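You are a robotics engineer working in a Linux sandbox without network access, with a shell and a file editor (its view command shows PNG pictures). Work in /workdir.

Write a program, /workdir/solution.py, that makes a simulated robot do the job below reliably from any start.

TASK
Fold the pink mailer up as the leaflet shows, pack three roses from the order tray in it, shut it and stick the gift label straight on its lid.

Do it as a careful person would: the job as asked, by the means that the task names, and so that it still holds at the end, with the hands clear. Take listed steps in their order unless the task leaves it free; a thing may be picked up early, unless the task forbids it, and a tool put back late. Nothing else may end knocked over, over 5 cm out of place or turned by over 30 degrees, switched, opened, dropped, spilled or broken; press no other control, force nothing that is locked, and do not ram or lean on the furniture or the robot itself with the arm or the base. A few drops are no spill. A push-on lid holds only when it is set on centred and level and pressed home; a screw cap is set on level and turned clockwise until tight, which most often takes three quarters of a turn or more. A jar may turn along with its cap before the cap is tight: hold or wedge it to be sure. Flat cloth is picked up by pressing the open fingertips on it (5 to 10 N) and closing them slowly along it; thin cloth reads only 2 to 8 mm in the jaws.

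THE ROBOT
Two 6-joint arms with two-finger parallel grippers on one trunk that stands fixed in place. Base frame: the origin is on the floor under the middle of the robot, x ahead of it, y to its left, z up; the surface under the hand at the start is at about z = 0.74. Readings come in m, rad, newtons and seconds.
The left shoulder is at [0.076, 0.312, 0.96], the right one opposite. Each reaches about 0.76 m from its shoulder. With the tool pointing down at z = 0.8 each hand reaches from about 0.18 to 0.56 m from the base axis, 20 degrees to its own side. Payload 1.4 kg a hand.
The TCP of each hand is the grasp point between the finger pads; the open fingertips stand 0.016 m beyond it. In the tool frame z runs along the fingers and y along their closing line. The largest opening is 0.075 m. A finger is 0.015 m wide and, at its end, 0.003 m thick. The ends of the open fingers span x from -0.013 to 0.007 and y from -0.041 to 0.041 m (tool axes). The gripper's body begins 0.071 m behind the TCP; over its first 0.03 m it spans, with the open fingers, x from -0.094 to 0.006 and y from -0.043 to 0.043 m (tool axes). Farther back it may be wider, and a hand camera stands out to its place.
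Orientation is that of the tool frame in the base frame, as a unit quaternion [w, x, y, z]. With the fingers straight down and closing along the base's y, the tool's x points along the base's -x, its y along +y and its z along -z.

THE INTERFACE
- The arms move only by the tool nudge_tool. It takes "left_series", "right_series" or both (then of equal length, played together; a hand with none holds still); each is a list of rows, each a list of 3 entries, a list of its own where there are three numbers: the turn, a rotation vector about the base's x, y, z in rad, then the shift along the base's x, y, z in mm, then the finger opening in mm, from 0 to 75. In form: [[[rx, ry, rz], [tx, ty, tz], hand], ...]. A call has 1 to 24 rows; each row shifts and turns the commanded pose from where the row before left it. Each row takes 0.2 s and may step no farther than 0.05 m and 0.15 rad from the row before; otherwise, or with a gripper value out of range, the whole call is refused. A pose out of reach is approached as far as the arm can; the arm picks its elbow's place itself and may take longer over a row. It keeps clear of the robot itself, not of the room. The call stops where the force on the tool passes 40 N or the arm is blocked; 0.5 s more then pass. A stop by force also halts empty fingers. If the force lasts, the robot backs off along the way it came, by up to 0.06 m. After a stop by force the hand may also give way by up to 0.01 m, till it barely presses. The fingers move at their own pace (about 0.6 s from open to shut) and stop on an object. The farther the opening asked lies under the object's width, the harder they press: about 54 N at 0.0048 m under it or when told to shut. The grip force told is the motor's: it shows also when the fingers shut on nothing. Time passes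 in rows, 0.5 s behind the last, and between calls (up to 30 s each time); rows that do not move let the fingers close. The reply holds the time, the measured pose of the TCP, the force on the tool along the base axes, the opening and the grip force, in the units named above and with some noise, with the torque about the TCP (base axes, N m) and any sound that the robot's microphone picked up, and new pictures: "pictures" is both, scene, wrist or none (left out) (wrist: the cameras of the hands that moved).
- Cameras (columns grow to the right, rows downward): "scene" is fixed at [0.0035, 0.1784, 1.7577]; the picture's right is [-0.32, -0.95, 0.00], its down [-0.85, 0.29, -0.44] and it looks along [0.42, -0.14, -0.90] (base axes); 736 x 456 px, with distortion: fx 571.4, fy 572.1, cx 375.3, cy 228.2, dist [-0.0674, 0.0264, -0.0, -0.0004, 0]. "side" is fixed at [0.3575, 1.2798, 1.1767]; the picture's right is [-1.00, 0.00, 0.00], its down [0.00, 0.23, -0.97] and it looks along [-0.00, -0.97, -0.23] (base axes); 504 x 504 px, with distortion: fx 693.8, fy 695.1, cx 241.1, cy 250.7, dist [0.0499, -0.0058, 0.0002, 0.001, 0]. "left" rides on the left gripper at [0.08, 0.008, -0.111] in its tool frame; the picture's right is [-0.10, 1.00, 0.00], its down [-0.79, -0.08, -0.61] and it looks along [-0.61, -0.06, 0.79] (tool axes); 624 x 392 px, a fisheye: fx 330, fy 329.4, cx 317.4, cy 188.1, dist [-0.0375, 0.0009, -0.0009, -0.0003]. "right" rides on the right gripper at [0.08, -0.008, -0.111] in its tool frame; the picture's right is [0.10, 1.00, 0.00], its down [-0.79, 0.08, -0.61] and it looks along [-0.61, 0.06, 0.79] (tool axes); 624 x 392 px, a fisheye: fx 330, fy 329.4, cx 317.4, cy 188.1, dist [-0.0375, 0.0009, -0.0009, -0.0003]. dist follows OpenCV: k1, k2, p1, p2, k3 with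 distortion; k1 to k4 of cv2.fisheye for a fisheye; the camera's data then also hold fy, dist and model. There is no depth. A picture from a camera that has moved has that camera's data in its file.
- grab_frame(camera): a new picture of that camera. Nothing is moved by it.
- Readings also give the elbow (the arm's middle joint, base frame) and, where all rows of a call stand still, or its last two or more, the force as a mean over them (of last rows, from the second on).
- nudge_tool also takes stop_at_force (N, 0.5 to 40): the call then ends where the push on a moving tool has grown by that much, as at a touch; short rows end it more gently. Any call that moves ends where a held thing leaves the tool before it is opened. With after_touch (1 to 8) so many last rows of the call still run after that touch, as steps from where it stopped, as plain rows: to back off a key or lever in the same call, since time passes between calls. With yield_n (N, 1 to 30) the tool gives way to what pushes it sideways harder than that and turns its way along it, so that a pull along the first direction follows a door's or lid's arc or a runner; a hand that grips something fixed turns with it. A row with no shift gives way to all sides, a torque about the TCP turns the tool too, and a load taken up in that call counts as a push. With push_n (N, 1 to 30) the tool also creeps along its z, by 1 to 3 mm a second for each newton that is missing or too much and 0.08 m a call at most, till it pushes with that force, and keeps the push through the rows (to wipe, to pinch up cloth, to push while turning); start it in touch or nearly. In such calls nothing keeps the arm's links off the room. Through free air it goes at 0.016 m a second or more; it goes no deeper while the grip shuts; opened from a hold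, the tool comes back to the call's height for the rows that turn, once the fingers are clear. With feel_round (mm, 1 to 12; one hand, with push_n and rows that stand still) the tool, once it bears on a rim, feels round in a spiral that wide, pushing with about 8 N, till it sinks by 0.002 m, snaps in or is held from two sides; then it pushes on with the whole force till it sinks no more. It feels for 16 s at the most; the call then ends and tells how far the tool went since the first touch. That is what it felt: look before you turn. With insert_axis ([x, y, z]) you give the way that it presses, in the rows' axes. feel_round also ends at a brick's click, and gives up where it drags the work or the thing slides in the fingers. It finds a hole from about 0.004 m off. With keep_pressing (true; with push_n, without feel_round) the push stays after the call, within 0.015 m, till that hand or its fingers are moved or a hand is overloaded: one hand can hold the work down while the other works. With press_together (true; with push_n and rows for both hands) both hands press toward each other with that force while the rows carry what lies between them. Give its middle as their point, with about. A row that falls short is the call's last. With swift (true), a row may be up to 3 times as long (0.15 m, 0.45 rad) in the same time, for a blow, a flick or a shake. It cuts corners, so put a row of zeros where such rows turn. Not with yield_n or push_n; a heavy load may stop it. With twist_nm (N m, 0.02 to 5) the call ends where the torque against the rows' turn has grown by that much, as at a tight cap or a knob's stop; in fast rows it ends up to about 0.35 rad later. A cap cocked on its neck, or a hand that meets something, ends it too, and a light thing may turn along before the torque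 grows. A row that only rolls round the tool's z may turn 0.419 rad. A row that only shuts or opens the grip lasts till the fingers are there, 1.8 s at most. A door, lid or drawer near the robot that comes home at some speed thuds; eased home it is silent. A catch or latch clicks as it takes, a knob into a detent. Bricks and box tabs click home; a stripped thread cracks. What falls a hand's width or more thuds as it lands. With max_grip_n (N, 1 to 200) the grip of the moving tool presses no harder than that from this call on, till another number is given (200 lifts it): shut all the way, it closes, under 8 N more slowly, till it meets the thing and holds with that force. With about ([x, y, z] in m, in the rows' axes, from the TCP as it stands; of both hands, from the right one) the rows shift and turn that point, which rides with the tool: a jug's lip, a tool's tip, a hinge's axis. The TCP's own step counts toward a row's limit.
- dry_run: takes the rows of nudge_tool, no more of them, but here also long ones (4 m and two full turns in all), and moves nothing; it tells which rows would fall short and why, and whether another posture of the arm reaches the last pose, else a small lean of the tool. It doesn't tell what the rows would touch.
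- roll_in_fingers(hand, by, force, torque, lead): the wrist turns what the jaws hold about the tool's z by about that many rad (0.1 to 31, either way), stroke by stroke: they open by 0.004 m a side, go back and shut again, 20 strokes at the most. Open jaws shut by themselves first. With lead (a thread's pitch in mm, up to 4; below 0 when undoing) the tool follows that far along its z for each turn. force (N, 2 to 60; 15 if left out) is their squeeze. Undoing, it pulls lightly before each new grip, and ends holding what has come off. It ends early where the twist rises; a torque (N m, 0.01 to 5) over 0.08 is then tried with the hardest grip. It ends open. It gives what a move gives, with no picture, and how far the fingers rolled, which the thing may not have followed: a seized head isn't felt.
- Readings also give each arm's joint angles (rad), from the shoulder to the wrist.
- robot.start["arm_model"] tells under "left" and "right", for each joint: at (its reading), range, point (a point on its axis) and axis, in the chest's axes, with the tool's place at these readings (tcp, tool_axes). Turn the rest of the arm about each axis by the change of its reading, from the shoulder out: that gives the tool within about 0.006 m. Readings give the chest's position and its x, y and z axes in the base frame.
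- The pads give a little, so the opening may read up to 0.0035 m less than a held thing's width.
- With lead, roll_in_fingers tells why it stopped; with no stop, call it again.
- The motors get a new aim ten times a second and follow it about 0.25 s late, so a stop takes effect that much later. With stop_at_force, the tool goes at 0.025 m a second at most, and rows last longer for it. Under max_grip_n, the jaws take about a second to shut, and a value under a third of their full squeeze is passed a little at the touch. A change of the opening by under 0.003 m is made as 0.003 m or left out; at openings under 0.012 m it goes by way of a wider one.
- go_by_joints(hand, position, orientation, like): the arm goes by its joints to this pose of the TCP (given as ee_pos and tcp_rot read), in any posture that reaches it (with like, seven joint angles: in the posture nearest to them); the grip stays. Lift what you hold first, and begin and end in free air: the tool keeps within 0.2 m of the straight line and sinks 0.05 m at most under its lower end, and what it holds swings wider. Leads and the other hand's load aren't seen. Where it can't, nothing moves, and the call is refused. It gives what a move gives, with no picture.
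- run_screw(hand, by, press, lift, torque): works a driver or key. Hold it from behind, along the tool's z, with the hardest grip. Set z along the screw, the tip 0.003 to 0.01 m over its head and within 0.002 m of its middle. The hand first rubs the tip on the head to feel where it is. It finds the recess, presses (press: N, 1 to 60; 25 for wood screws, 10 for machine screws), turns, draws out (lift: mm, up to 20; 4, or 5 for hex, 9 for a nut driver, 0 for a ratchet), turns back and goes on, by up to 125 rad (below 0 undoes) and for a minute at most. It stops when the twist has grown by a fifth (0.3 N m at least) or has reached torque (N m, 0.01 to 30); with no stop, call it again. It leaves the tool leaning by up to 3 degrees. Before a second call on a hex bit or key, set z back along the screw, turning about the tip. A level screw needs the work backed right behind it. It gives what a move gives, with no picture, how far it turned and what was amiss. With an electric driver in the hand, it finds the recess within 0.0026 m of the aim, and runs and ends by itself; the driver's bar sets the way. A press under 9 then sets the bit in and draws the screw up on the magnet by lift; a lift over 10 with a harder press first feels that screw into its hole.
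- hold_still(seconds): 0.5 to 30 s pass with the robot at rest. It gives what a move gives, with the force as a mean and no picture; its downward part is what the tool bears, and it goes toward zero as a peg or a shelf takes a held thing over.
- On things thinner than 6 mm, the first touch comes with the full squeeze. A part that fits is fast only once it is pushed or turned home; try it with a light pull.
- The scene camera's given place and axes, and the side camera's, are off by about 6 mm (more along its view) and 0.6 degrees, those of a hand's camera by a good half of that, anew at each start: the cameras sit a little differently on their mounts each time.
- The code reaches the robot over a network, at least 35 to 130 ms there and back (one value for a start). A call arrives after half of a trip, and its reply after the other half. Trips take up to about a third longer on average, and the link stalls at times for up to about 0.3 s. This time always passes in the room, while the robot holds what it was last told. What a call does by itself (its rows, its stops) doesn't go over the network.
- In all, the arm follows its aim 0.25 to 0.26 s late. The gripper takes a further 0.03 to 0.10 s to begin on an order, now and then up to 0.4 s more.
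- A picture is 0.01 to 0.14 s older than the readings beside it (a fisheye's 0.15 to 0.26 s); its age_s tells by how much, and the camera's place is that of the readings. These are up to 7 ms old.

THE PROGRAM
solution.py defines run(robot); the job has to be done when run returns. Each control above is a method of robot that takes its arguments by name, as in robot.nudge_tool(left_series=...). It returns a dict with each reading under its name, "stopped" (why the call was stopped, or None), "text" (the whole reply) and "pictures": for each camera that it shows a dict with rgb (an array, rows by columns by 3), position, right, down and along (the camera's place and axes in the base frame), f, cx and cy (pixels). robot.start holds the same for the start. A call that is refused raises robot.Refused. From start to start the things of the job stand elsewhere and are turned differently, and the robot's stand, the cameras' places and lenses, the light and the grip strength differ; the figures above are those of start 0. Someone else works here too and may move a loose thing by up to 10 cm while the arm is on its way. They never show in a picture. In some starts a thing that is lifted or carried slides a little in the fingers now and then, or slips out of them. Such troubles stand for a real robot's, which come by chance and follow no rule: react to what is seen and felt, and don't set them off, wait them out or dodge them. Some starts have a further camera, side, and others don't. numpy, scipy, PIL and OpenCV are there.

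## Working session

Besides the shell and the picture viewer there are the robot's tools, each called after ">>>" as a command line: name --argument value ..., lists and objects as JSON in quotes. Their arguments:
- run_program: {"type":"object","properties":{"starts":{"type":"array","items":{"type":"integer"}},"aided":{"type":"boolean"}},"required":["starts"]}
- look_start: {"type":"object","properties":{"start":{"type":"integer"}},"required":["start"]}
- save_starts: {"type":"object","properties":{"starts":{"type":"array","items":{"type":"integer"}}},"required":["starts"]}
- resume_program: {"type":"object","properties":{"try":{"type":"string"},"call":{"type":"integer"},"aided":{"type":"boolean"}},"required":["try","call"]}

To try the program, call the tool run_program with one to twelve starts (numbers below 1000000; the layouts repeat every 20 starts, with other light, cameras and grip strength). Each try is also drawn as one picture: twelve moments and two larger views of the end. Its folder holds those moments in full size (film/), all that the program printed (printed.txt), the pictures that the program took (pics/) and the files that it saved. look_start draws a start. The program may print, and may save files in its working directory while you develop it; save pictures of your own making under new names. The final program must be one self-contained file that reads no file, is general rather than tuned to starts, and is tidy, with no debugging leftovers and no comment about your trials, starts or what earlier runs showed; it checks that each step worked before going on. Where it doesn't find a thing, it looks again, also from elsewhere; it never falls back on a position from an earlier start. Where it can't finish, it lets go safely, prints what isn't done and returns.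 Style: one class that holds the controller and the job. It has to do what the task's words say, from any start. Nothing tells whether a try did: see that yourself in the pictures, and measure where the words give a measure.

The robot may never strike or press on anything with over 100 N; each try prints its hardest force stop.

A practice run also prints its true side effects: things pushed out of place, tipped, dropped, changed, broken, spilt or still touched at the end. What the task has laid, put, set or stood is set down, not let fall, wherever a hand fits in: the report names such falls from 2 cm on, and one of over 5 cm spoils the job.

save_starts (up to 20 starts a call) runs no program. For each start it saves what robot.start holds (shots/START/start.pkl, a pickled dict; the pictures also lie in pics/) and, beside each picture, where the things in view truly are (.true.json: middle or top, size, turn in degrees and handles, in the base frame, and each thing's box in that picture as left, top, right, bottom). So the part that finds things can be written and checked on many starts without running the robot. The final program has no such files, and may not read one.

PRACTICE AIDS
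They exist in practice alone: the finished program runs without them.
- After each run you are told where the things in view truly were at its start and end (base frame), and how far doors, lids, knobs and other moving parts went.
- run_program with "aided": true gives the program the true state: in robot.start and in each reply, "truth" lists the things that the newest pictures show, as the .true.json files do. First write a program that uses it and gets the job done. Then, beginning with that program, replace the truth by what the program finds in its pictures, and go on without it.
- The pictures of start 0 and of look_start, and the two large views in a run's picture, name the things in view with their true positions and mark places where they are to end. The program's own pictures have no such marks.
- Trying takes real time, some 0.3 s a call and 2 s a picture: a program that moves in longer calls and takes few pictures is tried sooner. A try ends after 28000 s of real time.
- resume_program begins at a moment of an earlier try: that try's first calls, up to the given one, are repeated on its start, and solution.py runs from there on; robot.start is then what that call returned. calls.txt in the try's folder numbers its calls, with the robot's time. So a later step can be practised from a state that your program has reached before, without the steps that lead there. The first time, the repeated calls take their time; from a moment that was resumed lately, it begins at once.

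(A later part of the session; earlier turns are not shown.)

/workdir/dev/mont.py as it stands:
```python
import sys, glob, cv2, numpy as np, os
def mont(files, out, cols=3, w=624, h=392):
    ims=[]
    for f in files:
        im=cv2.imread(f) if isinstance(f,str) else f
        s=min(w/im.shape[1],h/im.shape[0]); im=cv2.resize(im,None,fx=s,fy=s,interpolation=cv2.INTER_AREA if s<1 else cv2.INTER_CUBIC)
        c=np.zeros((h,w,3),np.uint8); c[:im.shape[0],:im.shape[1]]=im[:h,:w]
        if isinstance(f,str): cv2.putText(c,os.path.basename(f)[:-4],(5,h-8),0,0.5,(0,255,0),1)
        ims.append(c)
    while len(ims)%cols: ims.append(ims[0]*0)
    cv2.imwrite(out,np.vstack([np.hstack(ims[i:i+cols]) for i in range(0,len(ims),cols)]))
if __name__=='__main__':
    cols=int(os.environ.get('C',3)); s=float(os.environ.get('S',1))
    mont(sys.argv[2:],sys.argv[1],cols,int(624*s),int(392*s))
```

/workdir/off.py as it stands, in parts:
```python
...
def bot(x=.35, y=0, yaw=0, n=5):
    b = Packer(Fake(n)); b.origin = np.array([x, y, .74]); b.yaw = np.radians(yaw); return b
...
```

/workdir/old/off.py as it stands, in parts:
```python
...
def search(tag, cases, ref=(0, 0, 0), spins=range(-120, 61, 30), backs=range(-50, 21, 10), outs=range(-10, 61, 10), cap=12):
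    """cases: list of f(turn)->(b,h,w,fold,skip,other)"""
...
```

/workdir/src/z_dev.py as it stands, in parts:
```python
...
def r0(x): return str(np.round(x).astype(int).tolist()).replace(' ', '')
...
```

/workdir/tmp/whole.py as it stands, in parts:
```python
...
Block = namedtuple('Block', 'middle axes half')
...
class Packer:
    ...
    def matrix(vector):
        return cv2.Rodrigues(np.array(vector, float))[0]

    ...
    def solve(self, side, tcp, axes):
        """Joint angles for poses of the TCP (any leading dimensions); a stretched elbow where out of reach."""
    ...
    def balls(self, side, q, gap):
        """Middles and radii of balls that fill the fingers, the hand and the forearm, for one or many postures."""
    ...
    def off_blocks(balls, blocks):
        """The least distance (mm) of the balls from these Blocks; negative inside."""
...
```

```bash
cd /workdir && cat src/z_dev.py mk.py dry.py ed.py off.py; cat lg mo py; ls exp; cat exp/y2.py
```

```text
import pickle, base64, traceback, time
np.set_printoptions(precision=1, suppress=True, linewidth=200)
TN = {'front wall': ('wall', FRONT), 'back wall': ('wall', BACK), 'lid': 'lid', 'tuck flap': 'tuck'}
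for _s, _n in NAME.items():
    TN.update({_n + ' front ear': ('ear', FRONT, _s), _n + ' back ear': ('ear', BACK, _s), _n + ' outer wall': ('outer', _s), _n + ' wall top': ('top', _s), _n + ' inner wall': ('inner', _s), _n + ' lid wing': ('wing', _s)})
SHORT = {v: ''.join(w[0] for w in k.split()) for k, v in TN.items()}; SHORT.update(tuck='tk', tilt='tilt', lift='lift', roll='roll')
def plain(x):
    if isinstance(x, (Way, Block, View)): return ['#' + type(x).__name__, *map(plain, x)]
    if isinstance(x, dict): return {k: plain(v) for k, v in x.items()}
    if isinstance(x, (list, tuple)): return type(x)(map(plain, x))
    if isinstance(x, np.ndarray) and x.ndim == 3 and x.dtype == np.uint8: return ['#png', cv2.imencode('.png', x)[1].tobytes()]
    if isinstance(x, np.ndarray) and x.ndim == 2 and x.dtype == bool: return ['#mask', cv2.imencode('.png', np.uint8(x))[1].tobytes()]
    return x
def rich(x):
    if isinstance(x, list) and x and isinstance(x[0], str) and x[0][:1] == '#':
        if x[0] == '#png': return cv2.imdecode(np.frombuffer(x[1], np.uint8), 1)
        if x[0] == '#mask': return cv2.imdecode(np.frombuffer(x[1], np.uint8), 0) > 0
        return globals()[x[0][1:]](*map(rich, x[1:]))
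    if isinstance(x, dict): return {k: rich(v) for k, v in x.items()}
    if isinstance(x, (list, tuple)): return type(x)(map(rich, x))
    return x
def r0(x): return str(np.round(x).astype(int).tolist()).replace(' ', '')
class Stop(BaseException): pass
class Spy:
    def __init__(s, robot, dev): s.__dict__.update(r=robot, d=dev)
    def __getattr__(s, name):
        f = getattr(s.r, name)
        if name in ('start', 'Refused'): return f
        def call(**kw):
            o = f(**kw); s.d.n += 1; s.d.note(o)
            if name not in ('dry_run', 'grab_frame'):
                extra = [l for l in o['text'].split('\n') if not l.startswith(('t:', 'left_', 'right_', 'chest', 'stops so far', 'left joints', 'right joints'))]
                if extra: s.d.say('   !!', s.d.n, str(extra)[:300])
            return o
        return call
class Dev(Packer):
    def __init__(s, robot, state=None):
        s.txt = open('log.txt', 'w'); s.pk = open('log.pkl', 'wb'); s.n = 0; s.true = {}; s.shown = {}; s.T = {}; s.last_truth = []
        super().__init__(robot); s.robot = Spy(robot, s)
        if state: s.__dict__.update(state)
        s.note(robot.start)
    def say(s, *a): print(*a, file=s.txt, flush=True)
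    def note(s, o):
        if not o.get('truth'): return
        s.last_truth = o['truth']; s.T.update({t['name']: t for t in o['truth']})
        roses = [t for t in o['truth'] if t['name'] == 'rose']
        if roses: s.T['roses'] = roses
        T = {t['name'][12:]: t for t in o['truth'] if t['name'].startswith('pink mailer')}
        s.true.update({TN[k]: t['now'] for k, t in T.items() if k in TN})
        m = T.get('')
        if m:
            y = np.radians(m['yaw'] + 90); U = np.array([np.cos(y), np.sin(y), 0])
            if abs(m['tilt']) < 2:
                def uz(n): p = (np.array(T[n]['pivot']) - m['centre']) * 1000; return complex(p @ U, p[2])
                for n in T:
                    if 'back wall' not in T and n in ('left back ear', 'right back ear', 'lid'): s.true['wall', BACK] = np.degrees(np.angle(uz(n) - 54))
                    if 'front wall' not in T and n in ('left front ear', 'right front ear'): s.true['wall', FRONT] = np.degrees(np.angle(-np.conj(uz(n) + 54)))
                w = np.exp(1j * np.radians(s.true.get(('wall', BACK), 0)))
                for n in T:
                    if 'lid' not in T and n in ('left lid wing', 'right lid wing', 'tuck flap'): s.true['lid'] = np.degrees(np.angle((uz(n) - 54 - 57.3 * w) / w))
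            c, sn = s.unit(m['tilt'])
            K = {'front wall': (54 - 108 * c, 0), 'back wall': (54, 0), 'left outer wall': (54 - 54 * c, 88.3), 'right outer wall': (54 - 54 * c, -88.3)}
            a = [(54 - 54 * c, 0)] + [v for k, v in K.items() if k in T]; b = [m['centre'][:2]] + [T[k]['pivot'][:2] for k in K if k in T]
            a = np.array(a) / 1000 @ [1, 1j]; b = np.array(b) @ [1, 1j]
            y = np.angle(np.sum((b - b.mean()) * np.conj(a - a.mean())) + 0.003 * np.exp(1j * y)); o = b.mean() - a.mean() * np.exp(1j * y)
            s.pose = np.array([o.real, o.imag, 0.74]), y; s.true.update(tilt=m['tilt'], lift=round(1000 * (m['centre'][2] - .7415) - 54 * sn) * (m['tilt'] > 3))
    def news(s):
        now = {SHORT[k]: round(v) for k, v in s.true.items()}
        if hasattr(s, 'pose'): now['box'] = r0([*s.to_mailer(s.pose[0])[:2], np.degrees(s.pose[1] - s.yaw)])
        out = ' '.join(f'{k}={v}' for k, v in sorted(now.items()) if s.shown.get(k, 0) != v); s.shown = now
        return out
    def state(s): return {k: v for k, v in s.__dict__.items() if k not in ('robot', 'reply', 'pk', 'txt')}
    def mark(s, tag, **kw):
        pickle.dump(plain(dict(tag=tag, n=s.n, state=s.state(), reply={k: v for k, v in s.reply.items() if k != 'pictures'}, **kw)), s.pk); s.pk.flush()
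    def move(s, paths, hold=0, **options):
        st = [f for f in traceback.extract_stack()[:-1] if f.name not in ('go', 'move')]
        tag = st[-1].name
        if getattr(s, 'watch', 0) and tag != 'travel' and s.last_truth: options.setdefault('pictures', 'wrist')
        super().move(paths, hold, **options); t = s.news()
        for h, p in paths.items():
            tip = s.tip(h)
            if tag != 'travel' or getattr(s, 'loud', 0): s.say(f"{s.n} {tag} {NAME[h][0]} {r0(tip)} d={r0(tip - s.to_mailer(p[-1].point))} F={r0(np.array(s.reply[NAME[h] + '_contact_force']) @ s.rot(2, s.yaw))} g={s.gap(h):.1f} {t}"); t = ''
        if t: s.say(s.n, tag, t)
    def snap(s, cam='side'):
        if cam in s.robot.start['pictures'] or cam in getattr(s, 'cams', ()): s.robot.grab_frame(camera=cam)
    def fit_errors(s, sights):
        ok = super().fit_errors(sights); s.say('fit', ok, np.array(s.last_score), s.news())
        if not ok: s.mark('sights', sights=sights)
        return ok
    def survey(s, views):
        ok = super().survey(views); s.mark('survey', views=views[:1] if ok or len(views) == 1 else views); return ok
    def fit_mailer(s, views, changed):
        who = traceback.extract_stack()[-3].name; s.mark('fit', views=views, changed=changed, who=who); s.say(s.n, 'LOOK', who, s.news())
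        s.origin, s.yaw = s.pose; s.fold.update(s.true)
        if s.fold['tilt'] < 5: s.fold['tilt'] = 0
        s.news(); s.mark(who)
    def best_place(s, *a):
        p = super().best_place(*a); s.say('place', r0([*s.origin[:2] * 1000, np.degrees(s.yaw)]), p and r0([*p[0][:2] * 1000, np.degrees(p[1])]), r0(s.last_score)); return p
    def route(s, side, start, goal, gap):
        c = super().route(side, start, goal, gap); room = s.clearance(side, np.linspace(c[:-1], c[1:], 15, axis=1), gap).ravel()
        if room.min() < min(8, room[0] - 2, room[-1] - 2): s.say('   tight route', NAME[side], r0([room[0], room.min(), room[-1], room.argmin()]))
        return c
def run(robot):
    st = rich(pickle.loads(base64.b64decode(STATE)))
    if st: st = min(st, key=lambda x: np.abs(np.r_[x[0]['left_joint angles'], x[0]['right_joint angles']] - np.r_[robot.start['left_joint angles'], robot.start['right_joint angles']]).sum())[1]
    b = Exp(robot, st)
    if not st: b.cams = list(robot.start['pictures'])
    try: b.exp()
    except Stop: b.say('stop')
    except Exception as e: b.say('EXC', repr(e), [f'{f.name}:{f.lineno}' for f in traceback.extract_tb(e.__traceback__)][2:])
    b.say('end t', b.reply['t'], 'cpu', round(time.process_time()))
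"""mk.py EXP [RUN:TAG-or-CALL ...]"""
import sys, pickle, base64, glob
def source(): return ''.join(open(f).read() for f in sorted(glob.glob('/workdir/src/[a-y]_*.py')))
def marks(run):
    with open(sorted(glob.glob(f'/workdir/runs/{run}') or glob.glob(f'/workdir/runs/{run}*'))[0] + '/log.pkl', 'rb') as f:
        while True:
            try: yield pickle.load(f)
            except EOFError: return
if __name__ == '__main__':
    st = []
    for a in sys.argv[2:]:
        run, key = a.split(':')
        l = [l for l in marks(run) if key in (str(l['n']), l['tag'])][-1]
        st.append((l['reply'], l['state'])); print(run, 'call', l['n'], l['tag'])
    src = source() + open('/workdir/src/z_dev.py').read() + open(f'/workdir/exp/{sys.argv[1]}.py').read() + f'\nSTATE = {base64.b64encode(pickle.dumps(st))!r}\n'
    compile(src, 'solution.py', 'exec'); open('/workdir/solution.py', 'w').write(src)
"""dry.py [START]: runs solution.py on a kinematic stand-in (start pictures only)"""
import sys, os, pickle, json, glob, runpy, numpy as np
n = int(sys.argv[1]) if len(sys.argv) > 1 else 12
G = runpy.run_path('/workdir/solution.py'); os.makedirs('/workdir/tmp/dry', exist_ok=True); os.chdir('/workdir/tmp/dry')
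class Kin:
    class Refused(Exception): pass
    def __init__(s):
        s.start = pickle.load(open(f'/workdir/shots/{n}/start.pkl', 'rb'))
        j = json.load(open(glob.glob(f'/workdir/shots/{n}/pics/*scene.true.json')[0])); s.start['truth'] = j['things'] if isinstance(j, dict) else j
        s.p = G['Packer'](s); s.now = dict(s.start); s.cmd = dict(s.p.command)
    def grab_frame(s, camera): return dict(pictures=s.now['pictures'], text='', truth=s.now['truth'])
    def hold_still(s, seconds): return dict(s.now)
    def nudge_tool(s, **kw):
        for h, name in G['NAME'].items():
            for r, t, g in kw.get(name + '_series', []):
                assert np.linalg.norm(r) <= .15 and np.linalg.norm(t) <= 50 and 0 <= g <= 75
                s.cmd[h] = s.cmd[h][0] + np.array(t) / 1000, s.p.matrix(r) @ s.cmd[h][1]
                q = s.p.solve(h, *s.cmd[h]); s.now[name + '_finger_gap'] = max(g, 2.5) / 1000; s.now[name + '_ee_pos'] = s.cmd[h][0]; s.now['t'] += .2
                s.now[name + '_joint angles'] = [-h * q[0], q[1], 0, q[2], q[3], h * q[4] + np.pi / 2, h * q[5]]
        s.now['text'] = 't: '; s.now['t'] += .6; return dict(s.now)
D = G['Dev']; D.fit_errors = lambda s, x: setattr(s, 'last_score', 0) or True; D.fit_mailer = lambda *a, **k: True
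_s = D.survey; D.survey = lambda s, v: _s(s, v[:1]) or 1
_g = G['Packer'].grip; G['Packer'].grip = lambda s, *a, **k: _g(s, *a[:2], 0, 99)
_r = G['Packer'].roll_side_wall; G['Packer'].roll_side_wall = lambda s, *a: (_r(s, *a), setattr(s, 'clicks', 2))
G['run'](Kin()); print(open('log.txt').read()[-int(os.environ.get('T', 1500)):])
"""from ed import *: sub(old, new) in whichever source holds it; put(text) replaces methods by name"""
import glob, re
FILES = sorted(glob.glob('/workdir/src/*.py'))
def sub(old, new, count=1):
    hits = [(f, open(f).read()) for f in FILES if old in open(f).read()]
    n = sum(s.count(old) for _, s in hits)
    if n != count and count: print(f'!! {n} hits for', old[:70]); return
    for f, s in hits: open(f, 'w').write(s.replace(old, new))
def span(s, name):
    m = re.search(r'^(    @\w+\n)?    def %s\(.*?\n(?=\n*(    [@d#]|\S|\Z))' % name, s, re.S | re.M)
    return m and m.span()
def put(text, after=None):
    for part in re.split(r'\n\n(?=    [@d])', text.strip('\n')):
        name = re.search(r'def (\w+)', part)[1]
        for key, add in ((name, 0), (after, 1)):
            f = next((f for f in FILES[:-1] if key and span(open(f).read(), key)), None)
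            if f:
                s = open(f).read(); a, b = span(s, key)
                open(f, 'w').write((s[:b] + '\n' if add else s[:a]) + part + '\n' + s[b:]); break
        else: print('!! no place for', name)
        after = name
def drop(*names):
    for name in names:
        f = next(f for f in FILES[:-1] if span(open(f).read(), name)); s = open(f).read(); a, b = span(s, name); open(f, 'w').write(s[:a - 1] + s[b:])
def show(*names):
    for name in names:
        for f in FILES[:-1]:
            s = open(f).read()
            if span(s, name): print(s[slice(*span(s, name))])
if __name__ == '__main__':
    import sys; show(*sys.argv[1:])
"""offline helpers: from off import *"""
import sys, pickle, json, glob, io, time
sys.path.insert(0, '/workdir'); sys.path.append('/workdir/dev')
import mk
from mont import mont
from mk import marks
_src = mk.source() + open('/workdir/src/z_dev.py').read()
open('/workdir/tmp/whole.py', 'w').write(_src)
exec(compile(_src, '/workdir/tmp/whole.py', 'exec'), globals())
np.set_printoptions(precision=1, suppress=True, linewidth=200)
class Fake:
    class Refused(Exception): pass
    def __init__(s, n): s.start = pickle.load(open(f'/workdir/shots/{n}/start.pkl', 'rb'))
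    def grab_frame(s, camera): return s.start
def bot(x=.35, y=0, yaw=0, n=5):
    b = Packer(Fake(n)); b.origin = np.array([x, y, .74]); b.yaw = np.radians(yaw); return b
def setfold(b, **kw):
    for k in b.fold:
        n = k if isinstance(k, str) else k[0]
        if n == 'wall': n = 'front' if k[1] == FRONT else 'back'
        if n in kw: b.fold[k] = kw[n]
def truth(n):
    T = {}
    for f in glob.glob(f'/workdir/shots/{n}/pics/*.true.json'):
        j = json.load(open(f)); j = j['things'] if isinstance(j, dict) else j
        for t in j: T[(t['name'], *np.round(t['centre'], 2)) if t['name'] == 'rose' else t['name']] = t
    return T

_B = None
def revive(m):
    global _B
    _B = _B or Fake(5)
    m = rich(m); b = Packer(_B); b.__dict__.update(m['state']); b.reply = m['reply']; return b, m
def runs(prefix): return sorted((d.split('/')[-1] for p in prefix.split() for d in glob.glob(f'/workdir/runs/{p}*')))
def draw(b, v, things=True, mask=True):
    im = v.picture['rgb'][..., ::-1].copy()
    if mask and v.hidden is not None: cv2.drawContours(im, cv2.findContours(np.uint8(v.hidden), cv2.RETR_LIST, cv2.CHAIN_APPROX_NONE)[0], -1, (255, 255, 0), 1)
    for k, t in (b.things.items() if things else []):
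        c = np.array([[-1, -1, -1], [-1, 1, -1], [-1, 1, -.06], [-1, -1, -.06]] if k == 'leaflet' else [[1, 1, 1], [1, -1, 1], [-1, -1, 1], [-1, 1, 1]])
        if k != 'trunk': cv2.polylines(im, [np.int32(b.project(v, t.middle + c * t.half @ t.axes.T))], True, (0, 255, 0), 1)
    return im
#!/bin/bash
for r in $(ls /workdir/runs | tail -${1:-1}); do echo $r; cut -c1-330 /workdir/runs/$r/log.txt | tail -${T:-999}; done
#!/bin/bash
# mo CAM N : montage of the last N pictures of a camera of the last run
d=/workdir/runs/$(ls /workdir/runs | tail -1); [ -n "$R" ] && d=$(ls -d /workdir/runs/$R*)
python3 - $1 $(ls $d/pics/*$1.png | tail -$2 | head -${H:-99}) <<'PY'
import sys, os, cv2; sys.path.insert(0, '/workdir/dev'); from mont import mont
s = float(os.environ.get('S', 0.7)); c = int(os.environ.get('C', 4))
if sys.argv[1] == 'side': mont([cv2.imread(f)[130:400, 70:430] for f in sys.argv[2:]], '/workdir/tmp/a.png', c, int(540 * s), int(405 * s))
else: mont(sys.argv[2:], '/workdir/tmp/a.png', c, int(624 * s), int(392 * s))
PY
#!/bin/bash
cd /workdir; PYTHONPATH=$PYTHONPATH:/workdir python3 "$@"
x1.py
x10.py
x11.py
x12.py
x13.py
x14.py
x15.py
x16.py
x17.py
x18.py
x19.py
x2.py
x20.py
x21.py
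x22.py
x23.py
x24.py
x25.py
x26.py
x27.py
x28.py
x3.py
x4.py
x5.py
x6.py
x7.py
x8.py
x9.py
y1.py
y2.py
y3.py
class Exp(Dev):
    def exp(s):
        s.watch = 1; s.fold_mailer()
```

```bash
cd /workdir && cat exp/y3.py; cat > tmp/d1.py <<'E'
from off import *
import collections
D = pickle.load(open('runs/073_start12/D.pkl','rb'))
c = collections.Counter()
for k, side, cmd, row, text, oc, oq in D:
    why = re.findall(r'row 1: ([^;]*);', text)
    c[k, side, why[0] if why else text[:30]] += 1
for k in sorted(c): print(k, c[k])
print(D[0])
E
./py tmp/d1.py
```

```text
class Exp(Dev):
    def exp(s):
        s.origin = np.array([0, 0, .74]); D = []; rg = s.random
        def probe(h, w, kind):
            tcp, A = s.command[h]; row = [s.vector(w.axes @ A.T).tolist(), ((s.tcp(w) - tcp) * 1000).tolist(), 0.]
            o = s.robot.dry_run(**{NAME[h] + '_series': [row]}); D.append((kind, h, s.command[h], row, o['text'], s.command[-h], s.joints(-h)))
        s.park(LEFT); s.park(RIGHT)
        for h in NAME:
            s.go(h, s.at(h, (400, 150, 200)), s.at(h, (380, 100, 70)))
            for _ in range(120): probe(h, s.at(h, rg.uniform([150, -50, -30], [280, 300, 60]), rg.uniform([-100, -45, -10], [100, 0, 50])), 'body')
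            s.go(h, s.at(h, (400, 150, 200))); s.park(h)
        for turn in ((0, -20, 30), (-90, 0, 35), (75, -15, 30)):
            s.go(RIGHT, s.at(RIGHT, (400, 150, 200)), s.at(RIGHT, (400, 60, 60), turn)); s.go(LEFT, s.at(LEFT, (380, 220, 120), (0, 0, 25)))
            for _ in range(70): probe(LEFT, s.at(LEFT, rg.uniform([330, -120, 20], [470, -20, 150]), rg.uniform([-100, -40, -10], [100, 5, 35])), 'arm')
        pickle.dump(D, open('D.pkl', 'wb'))
        s.park(LEFT); h = RIGHT
        for turn in ((0, -30, 10), (30, -20, 30)):
            A = s.at(h, (400, 100, 60), turn); s.go(h, s.at(h, (420, 120, 80)), A); s.say(s.tip(h))
            c = s.command[h]; o = s.robot.nudge_tool(right_series=[[[0, -.02, .03], [-30, 0, -2], 0]] * 8); s.say(o['text'][:700], o['stopped'], 1000 * (o['right_ee_pos'] - c[0]))
            s.reply = o; s.resync(h)
('arm', 1, 'every row is in reach') 69
('arm', 1, 'joint 4 at its end (1 is at the shoulder)') 5
('arm', 1, 'joint 6 at its end (1 is at the shoulder)') 27
('arm', 1, "the arm can't take that pose from this posture") 5
('arm', 1, 'the arm would meet the other arm') 104
('body', -1, 'every row is in reach') 21
('body', -1, 'joint 3 at its end (1 is at the shoulder)') 1
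('body', -1, 'joint 3, 6 at its end (1 is at the shoulder)') 1
('body', -1, 'joint 6 at its end (1 is at the shoulder)') 4
('body', -1, "the arm would meet the robot's body") 93
('body', 1, 'every row is in reach') 26
('body', 1, 'joint 3 at its end (1 is at the shoulder)') 3
('body', 1, 'joint 6 at its end (1 is at the shoulder)') 4
('body', 1, "the arm would meet the robot's body") 87
('body', 1, (array([0.4, 0.1, 0.8]), array([[-1., -0., -0.],
       [-0.,  1.,  0.],
       [ 0.,  0., -1.]])), [[-0.48606783514272234, -0.7860397729503878, -1.5907181306644576], [-141.24932586228888, -41.87948452467301, -89.69201664309855], 0.0], 'every row is in reach', (array([ 0.3, -0.5,  1. ]), array([[-1., -0.,  0.],
       [-0.,  1., -0.],
       [-0., -0., -1.]])), array([-0.7,  0.1,  1.8,  1.3,  0. ,  0.7]))
```

```bash
cd /workdir && cat > tmp/d1.py <<'E'
from off import *
np.set_printoptions(precision=0)
D = pickle.load(open('runs/073_start12/D.pkl','rb'))
b = bot(); B = []
for k, side, cmd, row, text, oc, oq in D:
    m = re.search(r'short by ([\d.]+) m and ([\d.]+) rad', text)
    share = 1 - float(m[1]) / np.linalg.norm(row[1]) * 1000 if m else 1
    tcp = cmd[0] + np.array(row[1]) / 1000 * share; A = b.matrix(np.array(row[0]) * share) @ cmd[1]
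    q = b.solve(side, tcp, A)
    kind = 'ok' if not m else 'body' if 'body' in text.split(';')[0] else 'arm' if 'other arm' in text.split(';')[0] else 'x'
    B.append((k, kind, side, tcp, A, q, oq, oc, share))
pickle.dump(B, open('tmp/B.pkl','wb'))
rows = []
for k, kind, side, tcp, A, q, oq, oc, share in B:
    if kind != 'body': continue
    P, r = b.balls(side, q, 0); i = np.argmin(P[:-6, 0] - r[:-6])
    rows.append(np.r_[i, side, 1000 * (P[i] - [r[i], 0, 0]) * [1, side, 1], 1000 * tcp * [1, side, 1], 100*share])
rows = np.array(rows); print(rows[np.lexsort((rows[:, 3], rows[:, 0]))][::2].astype(int))
E
./py tmp/d1.py
```

```text
[[ 36  -1 140  16 883 195  82 802  93]
 [ 48   1 136  -7 932 229  -4 763  92]
 [ 48   1 129  19 980 224  23 811  96]
 [ 48  -1 148  74 948 258  88 787  71]
 [ 48  -1 143 153 926 237  82 774  94]
 [ 48   1 130 222 967 225 166 808  95]
 [ 49   1  97 -52 879 206 -13 774  79]
 [ 49  -1 163 -32 852 279  14 757  86]
 [ 49  -1 162 -30 866 272  24 770  49]
 [ 49  -1 150 -26 874 252  23 768  79]
 [ 49   1 142   1 871 269  44 786  54]
 [ 49   1 167  12 854 282  49 754  78]
 [ 49  -1 147  17 863 276  12 770  61]
 [ 49   1 154  33 863 300  17 799  67]
 [ 49  -1  94  38 922 185  19 800  85]
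 [ 49  -1 152  40 861 279  60 769  63]
 [ 49  -1  75  45 896 200  20 801  76]
 [ 49  -1  97  48 873 227  28 783  69]
 [ 49  -1 146  50 872 250   7 766  80]
 [ 49  -1 124  57 870 206  -9 761  77]
 [ 49   1 140  59 877 251  80 769  78]
 [ 49   1 160  64 861 289  79 769  59]
 [ 49  -1 151  66 863 268   9 775  91]
 [ 49   1 151  72 874 268 134 789  71]
 [ 49  -1 158  77 872 292  63 786  76]
 [ 49  -1 167  79 857 288 120 765  54]
 [ 49   1 154  80 862 284  62 772  49]
 [ 49   1 157  81 864 288 105 777  51]
 [ 49   1 123  83 870 261  90 790  70]
 [ 49   1 150  84 867 279  93 776  44]
 [ 49   1 161  91 845 299  39 783  54]
 [ 49   1 140  93 870 273  65 788  46]
 [ 49   1 132  96 871 239  53 766  76]
 [ 49  -1 109  98 881 216 121 769  75]
 [ 49  -1 164 101 877 220 148 748  82]
 [ 49   1 106 106 886 199  36 786  93]
 [ 49   1  61 108 909 175  70 809  92]
 [ 49   1 154 114 860 258  24 788  90]
 [ 49   1 159 123 863 283 102 767  84]
 [ 49   1  86 126 869 229 148 800  69]
 [ 49   1 144 129 869 276  79 794  68]
 [ 49  -1 153 129 861 288  96 783  37]
 [ 49   1 133 132 879 271 122 799  90]
 [ 49   1  73 135 881 194 100 786  84]
 [ 49  -1 151 139 928 203 124 790  80]
 [ 49   1 142 141 867 242  46 797  81]
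 [ 49  -1 143 145 871 287 126 801  62]
 [ 49   1 122 148 885 222  94 780  82]
 [ 49   1 115 148 874 251 167 793  59]
 [ 49  -1 126 153 870 251  92 795  64]
 [ 49  -1 151 155 876 283 131 790  67]
 [ 49  -1 158 157 829 290 103 758  63]
 [ 49   1 131 157 878 267 127 800  69]
 [ 49   1 126 161 877 230 141 763  65]
 [ 49  -1 145 163 876 260 181 771  81]
 [ 49   1 163 166 859 218 234 740  91]
 [ 49   1 167 168 846 284 150 743  79]
 [ 49   1 164 171 860 278 210 759  64]
 [ 49  -1 161 174 869 291 184 778  70]
 [ 49  -1 114 178 910 221 178 798  66]
 [ 49  -1  79 181 873 208 181 779  86]
 [ 49   1 143 182 869 280 180 787  56]
 [ 49   1 155 186 840 259 102 761  59]
 [ 49  -1 134 190 888 221 236 770  86]
 [ 49   1 104 191 905 213 244 807  75]
 [ 49   1 124 192 870 263 159 797  51]
 [ 49  -1 159 193 832 288 123 772  72]
 [ 49   1 159 202 849 275 142 762  80]
 [ 49   1  85 205 878 224 180 803  66]
 [ 49  -1 133 207 895 226 215 773  78]
 [ 49   1 156 213 872 264 208 759  61]
 [ 49  -1 159 218 842 287 155 773  44]
 [ 49   1  81 229 888 194 234 780  89]
 [ 49   1 159 231 851 287 179 775  43]
 [ 49   1 142 236 909 208 176 789  74]
 [ 49  -1 100 239 885 190 226 761  87]
 [ 49  -1 168 246 854 297 233 762  73]
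 [ 49  -1 127 248 918 194 165 813  81]
 [ 49  -1 153 255 864 275 182 795  63]
 [ 49   1 104 262 914 195 215 799  83]
 [ 49   1 149 265 865 282 206 801  53]
 [ 49   1 154 270 856 261 197 770  73]
 [ 49   1 143 271 868 269 214 791  75]
 [ 49   1 139 275 871 226 175 793  75]
 [ 49   1 157 279 855 275 223 767  85]
 [ 49   1  96 294 895 214 252 800  78]
 [ 49  -1 134 297 869 229 215 779  79]
 [ 49  -1 155 304 849 241 209 767  61]
 [ 49  -1 159 310 847 279 235 777  85]
 [ 49  -1 120 341 906 193 260 802  81]]
```

View /workdir/start0/pics/000_side.png

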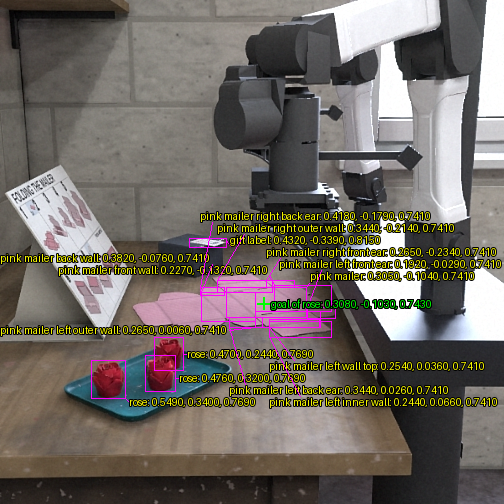

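```bash
cd /workdir && cat > tmp/d2.py <<'E'
from off import *
B = pickle.load(open('tmp/B.pkl','rb')); b = bot()
body = [x for x in B if x[1] == 'body']; ok = [x for x in B if x[1] == 'ok' and x[0] == 'body']
def dist(x, p):
    side, tcp, A, q = x[2:6]
    P, r = b.balls(side, q, 0); P[49] = tcp + A @ (np.array([p[2], p[5] * side, 16 - p[3]]) / 1000); r[49] = p[4] / 1000
    T = Block(np.array([p[0] / 1000 - .3, 0, p[1] / 1000 - .4]), np.eye(3), np.array([.3, .45, .4]))
    d = b.off_blocks((P[:, None], r[:, None]), [T]); return d.min(), d.argmin()
p0 = np.array([160, 845, 85, 130, 21, 0.])
print('now', np.percentile([dist(x, p0)[0] for x in body], [0, 5, 25, 50, 75, 95, 100]))
f = least_squares(lambda p: np.r_[[dist(x, p)[0] for x in body], (p - p0) / 30], p0, loss='soft_l1', f_scale=2); print(f.x)
print(np.percentile(f.fun[:-6], [0, 5, 25, 50, 75, 95, 100]))
for x in body:
    d, i = dist(x, f.x)
    if abs(d) > 6: print(round(d), i, x[2], r0(x[3] * 1000), r0(np.degrees(x[5])), r0(b.balls(x[2], x[5], 0)[0][[49, 52]] * 1000))
print('ok', np.sort([dist(x, f.x)[0] for x in ok])[:10])
arm = [x for x in B if x[1] == 'arm']; ok = [x for x in B if x[1] == 'ok' and x[0] == 'arm']
def ap(x, cmd=False):
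    a, o = b.balls(x[2], x[5], 0), b.balls(-x[2], b.solve(-x[2], *x[7]) if cmd else x[6], 0)
    d = cdist(a[0], o[0]) - a[1][:, None] - o[1]; return round(1000 * d.min()), *map(int, np.unravel_index(d.argmin(), d.shape))
for cmd in (0, 1): print(np.percentile([ap(x, cmd)[0] for x in arm], [0, 5, 25, 50, 75, 95, 100]))
print(sorted(ap(x) for x in arm)); print(sorted(ap(x) for x in ok)[:20])
E
./py tmp/d2.py
```

```text
now [-9.3 -2.1  2.4  5.1  8.2 12.7 29.5]
[165.5 855.6  78.2 136.   21.3   8.2]
[-9.3 -4.1 -1.1  0.   1.6  3.5 22.3]
21 49 1 [225,246,810] [-18,-17,160,18,-2,-7] [[119,296,890],[272,232,1002]]
22 49 1 [214,252,800] [3,-3,155,22,-21,-5] [[118,294,896],[304,312,967]]
-7 49 1 [230,-5,764] [-70,28,127,4,17,-11] [[174,101,840],[192,-66,949]]
17 43 1 [195,234,781] [-26,2,154,22,6,23] [[102,230,889],[286,191,951]]
-9 49 1 [223,225,750] [-45,10,165,-8,13,-35] [[169,309,852],[222,138,926]]
10 49 1 [224,181,803] [-40,-7,156,13,11,25] [[106,205,879],[252,140,994]]
ok [-8.  -5.6 -0.4 -0.3  1.4  1.5  1.7  4.8  5.2  5.8]
[-50.  -25.5 -16.  -12.   -3.8   5.7  14. ]
[-47.  -23.  -17.  -12.5  -4.    4.   14. ]
[(-50, 46, 49), (-30, 46, 49), (-28, 33, 46), (-28, 46, 50), (-26, 41, 49), (-26, 43, 46), (-23, 16, 33), (-23, 24, 36), (-23, 37, 16), (-23, 43, 33), (-23, 46, 49), (-22, 47, 49), (-22, 50, 49), (-21, 16, 36), (-21, 34, 35), (-21, 47, 49), (-20, 32, 35), (-20, 37, 45), (-20, 47, 49), (-19, 46, 36), (-18, 46, 49), (-17, 23, 16), (-17, 37, 16), (-17, 43, 45), (-17, 46, 35), (-16, 14, 39), (-16, 24, 33), (-16, 33, 16), (-16, 34, 16), (-16, 34, 46), (-16, 40, 15), (-16, 51, 49), (-15, 33, 36), (-15, 37, 35), (-15, 38, 36), (-15, 49, 46), (-14, 12, 16), (-14, 16, 36), (-14, 23, 39), (-14, 34, 16), (-14, 34, 32), (-14, 37, 45), (-13, 15, 35), (-13, 32, 35), (-13, 33, 34),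 (-13, 33, 39), (-13, 34, 42), (-13, 37, 34), (-13, 47, 49), (-12, 32, 34), (-12, 32, 36), (-12, 33, 36), (-12, 37, 16), (-12, 43, 32), (-12, 43, 36), (-12, 49, 46), (-11, 20, 42), (-11, 34, 39), (-11, 40, 36), (-11, 43, 33), (-10, 37, 15), (-10, 46, 49), (-10, 52, 49), (-9, 33, 36), (-9, 52, 52), (-8, 31, 36), (-8, 47, 49), (-7, 23, 16), (-7, 43, 42), (-7, 43, 49), (-6, 34, 42), (-6, 34, 51), (-5, 28, 45), (-5, 32, 35), (-5, 33, 36), (-4, 33, 34), (-4, 40, 34), (-4, 40, 36), (-3, 32, 51), (-3, 45, 49), (-2, 20, 39), (-1, 29, 36), (-1, 34, 52), (-1, 43, 16), (-1, 52, 52), (0, 40, 34), (0, 52, 52), (1, 11, 45), (1, 31, 36), (1, 34, 52), (1, 52, 52), (1, 52, 52), (1, 52, 52), (2, 34, 52), (2, 43, 45), (3, 34, 52), (4, 32, 45), (4, 34, 52), (6, 34, 52), (7, 52, 52), (8, 49, 53), (8, 52, 52), (12, 31, 45), (14, 52, 53)]
[(-32, 50, 49), (-31, 49, 46), (-25, 49, 35), (-24, 35, 49), (-24, 49, 36), (-23, 24, 37), (-23, 46, 49), (-21, 46, 49), (-20, 44, 50), (-19, 43, 16), (-18, 37, 7), (-18, 43, 49), (-17, 7, 49), (-17, 37, 15), (-17, 49, 50), (-16, 51, 49), (-15, 6, 4), (-15, 20, 38), (-14, 2, 16), (-14, 24, 49)]
```

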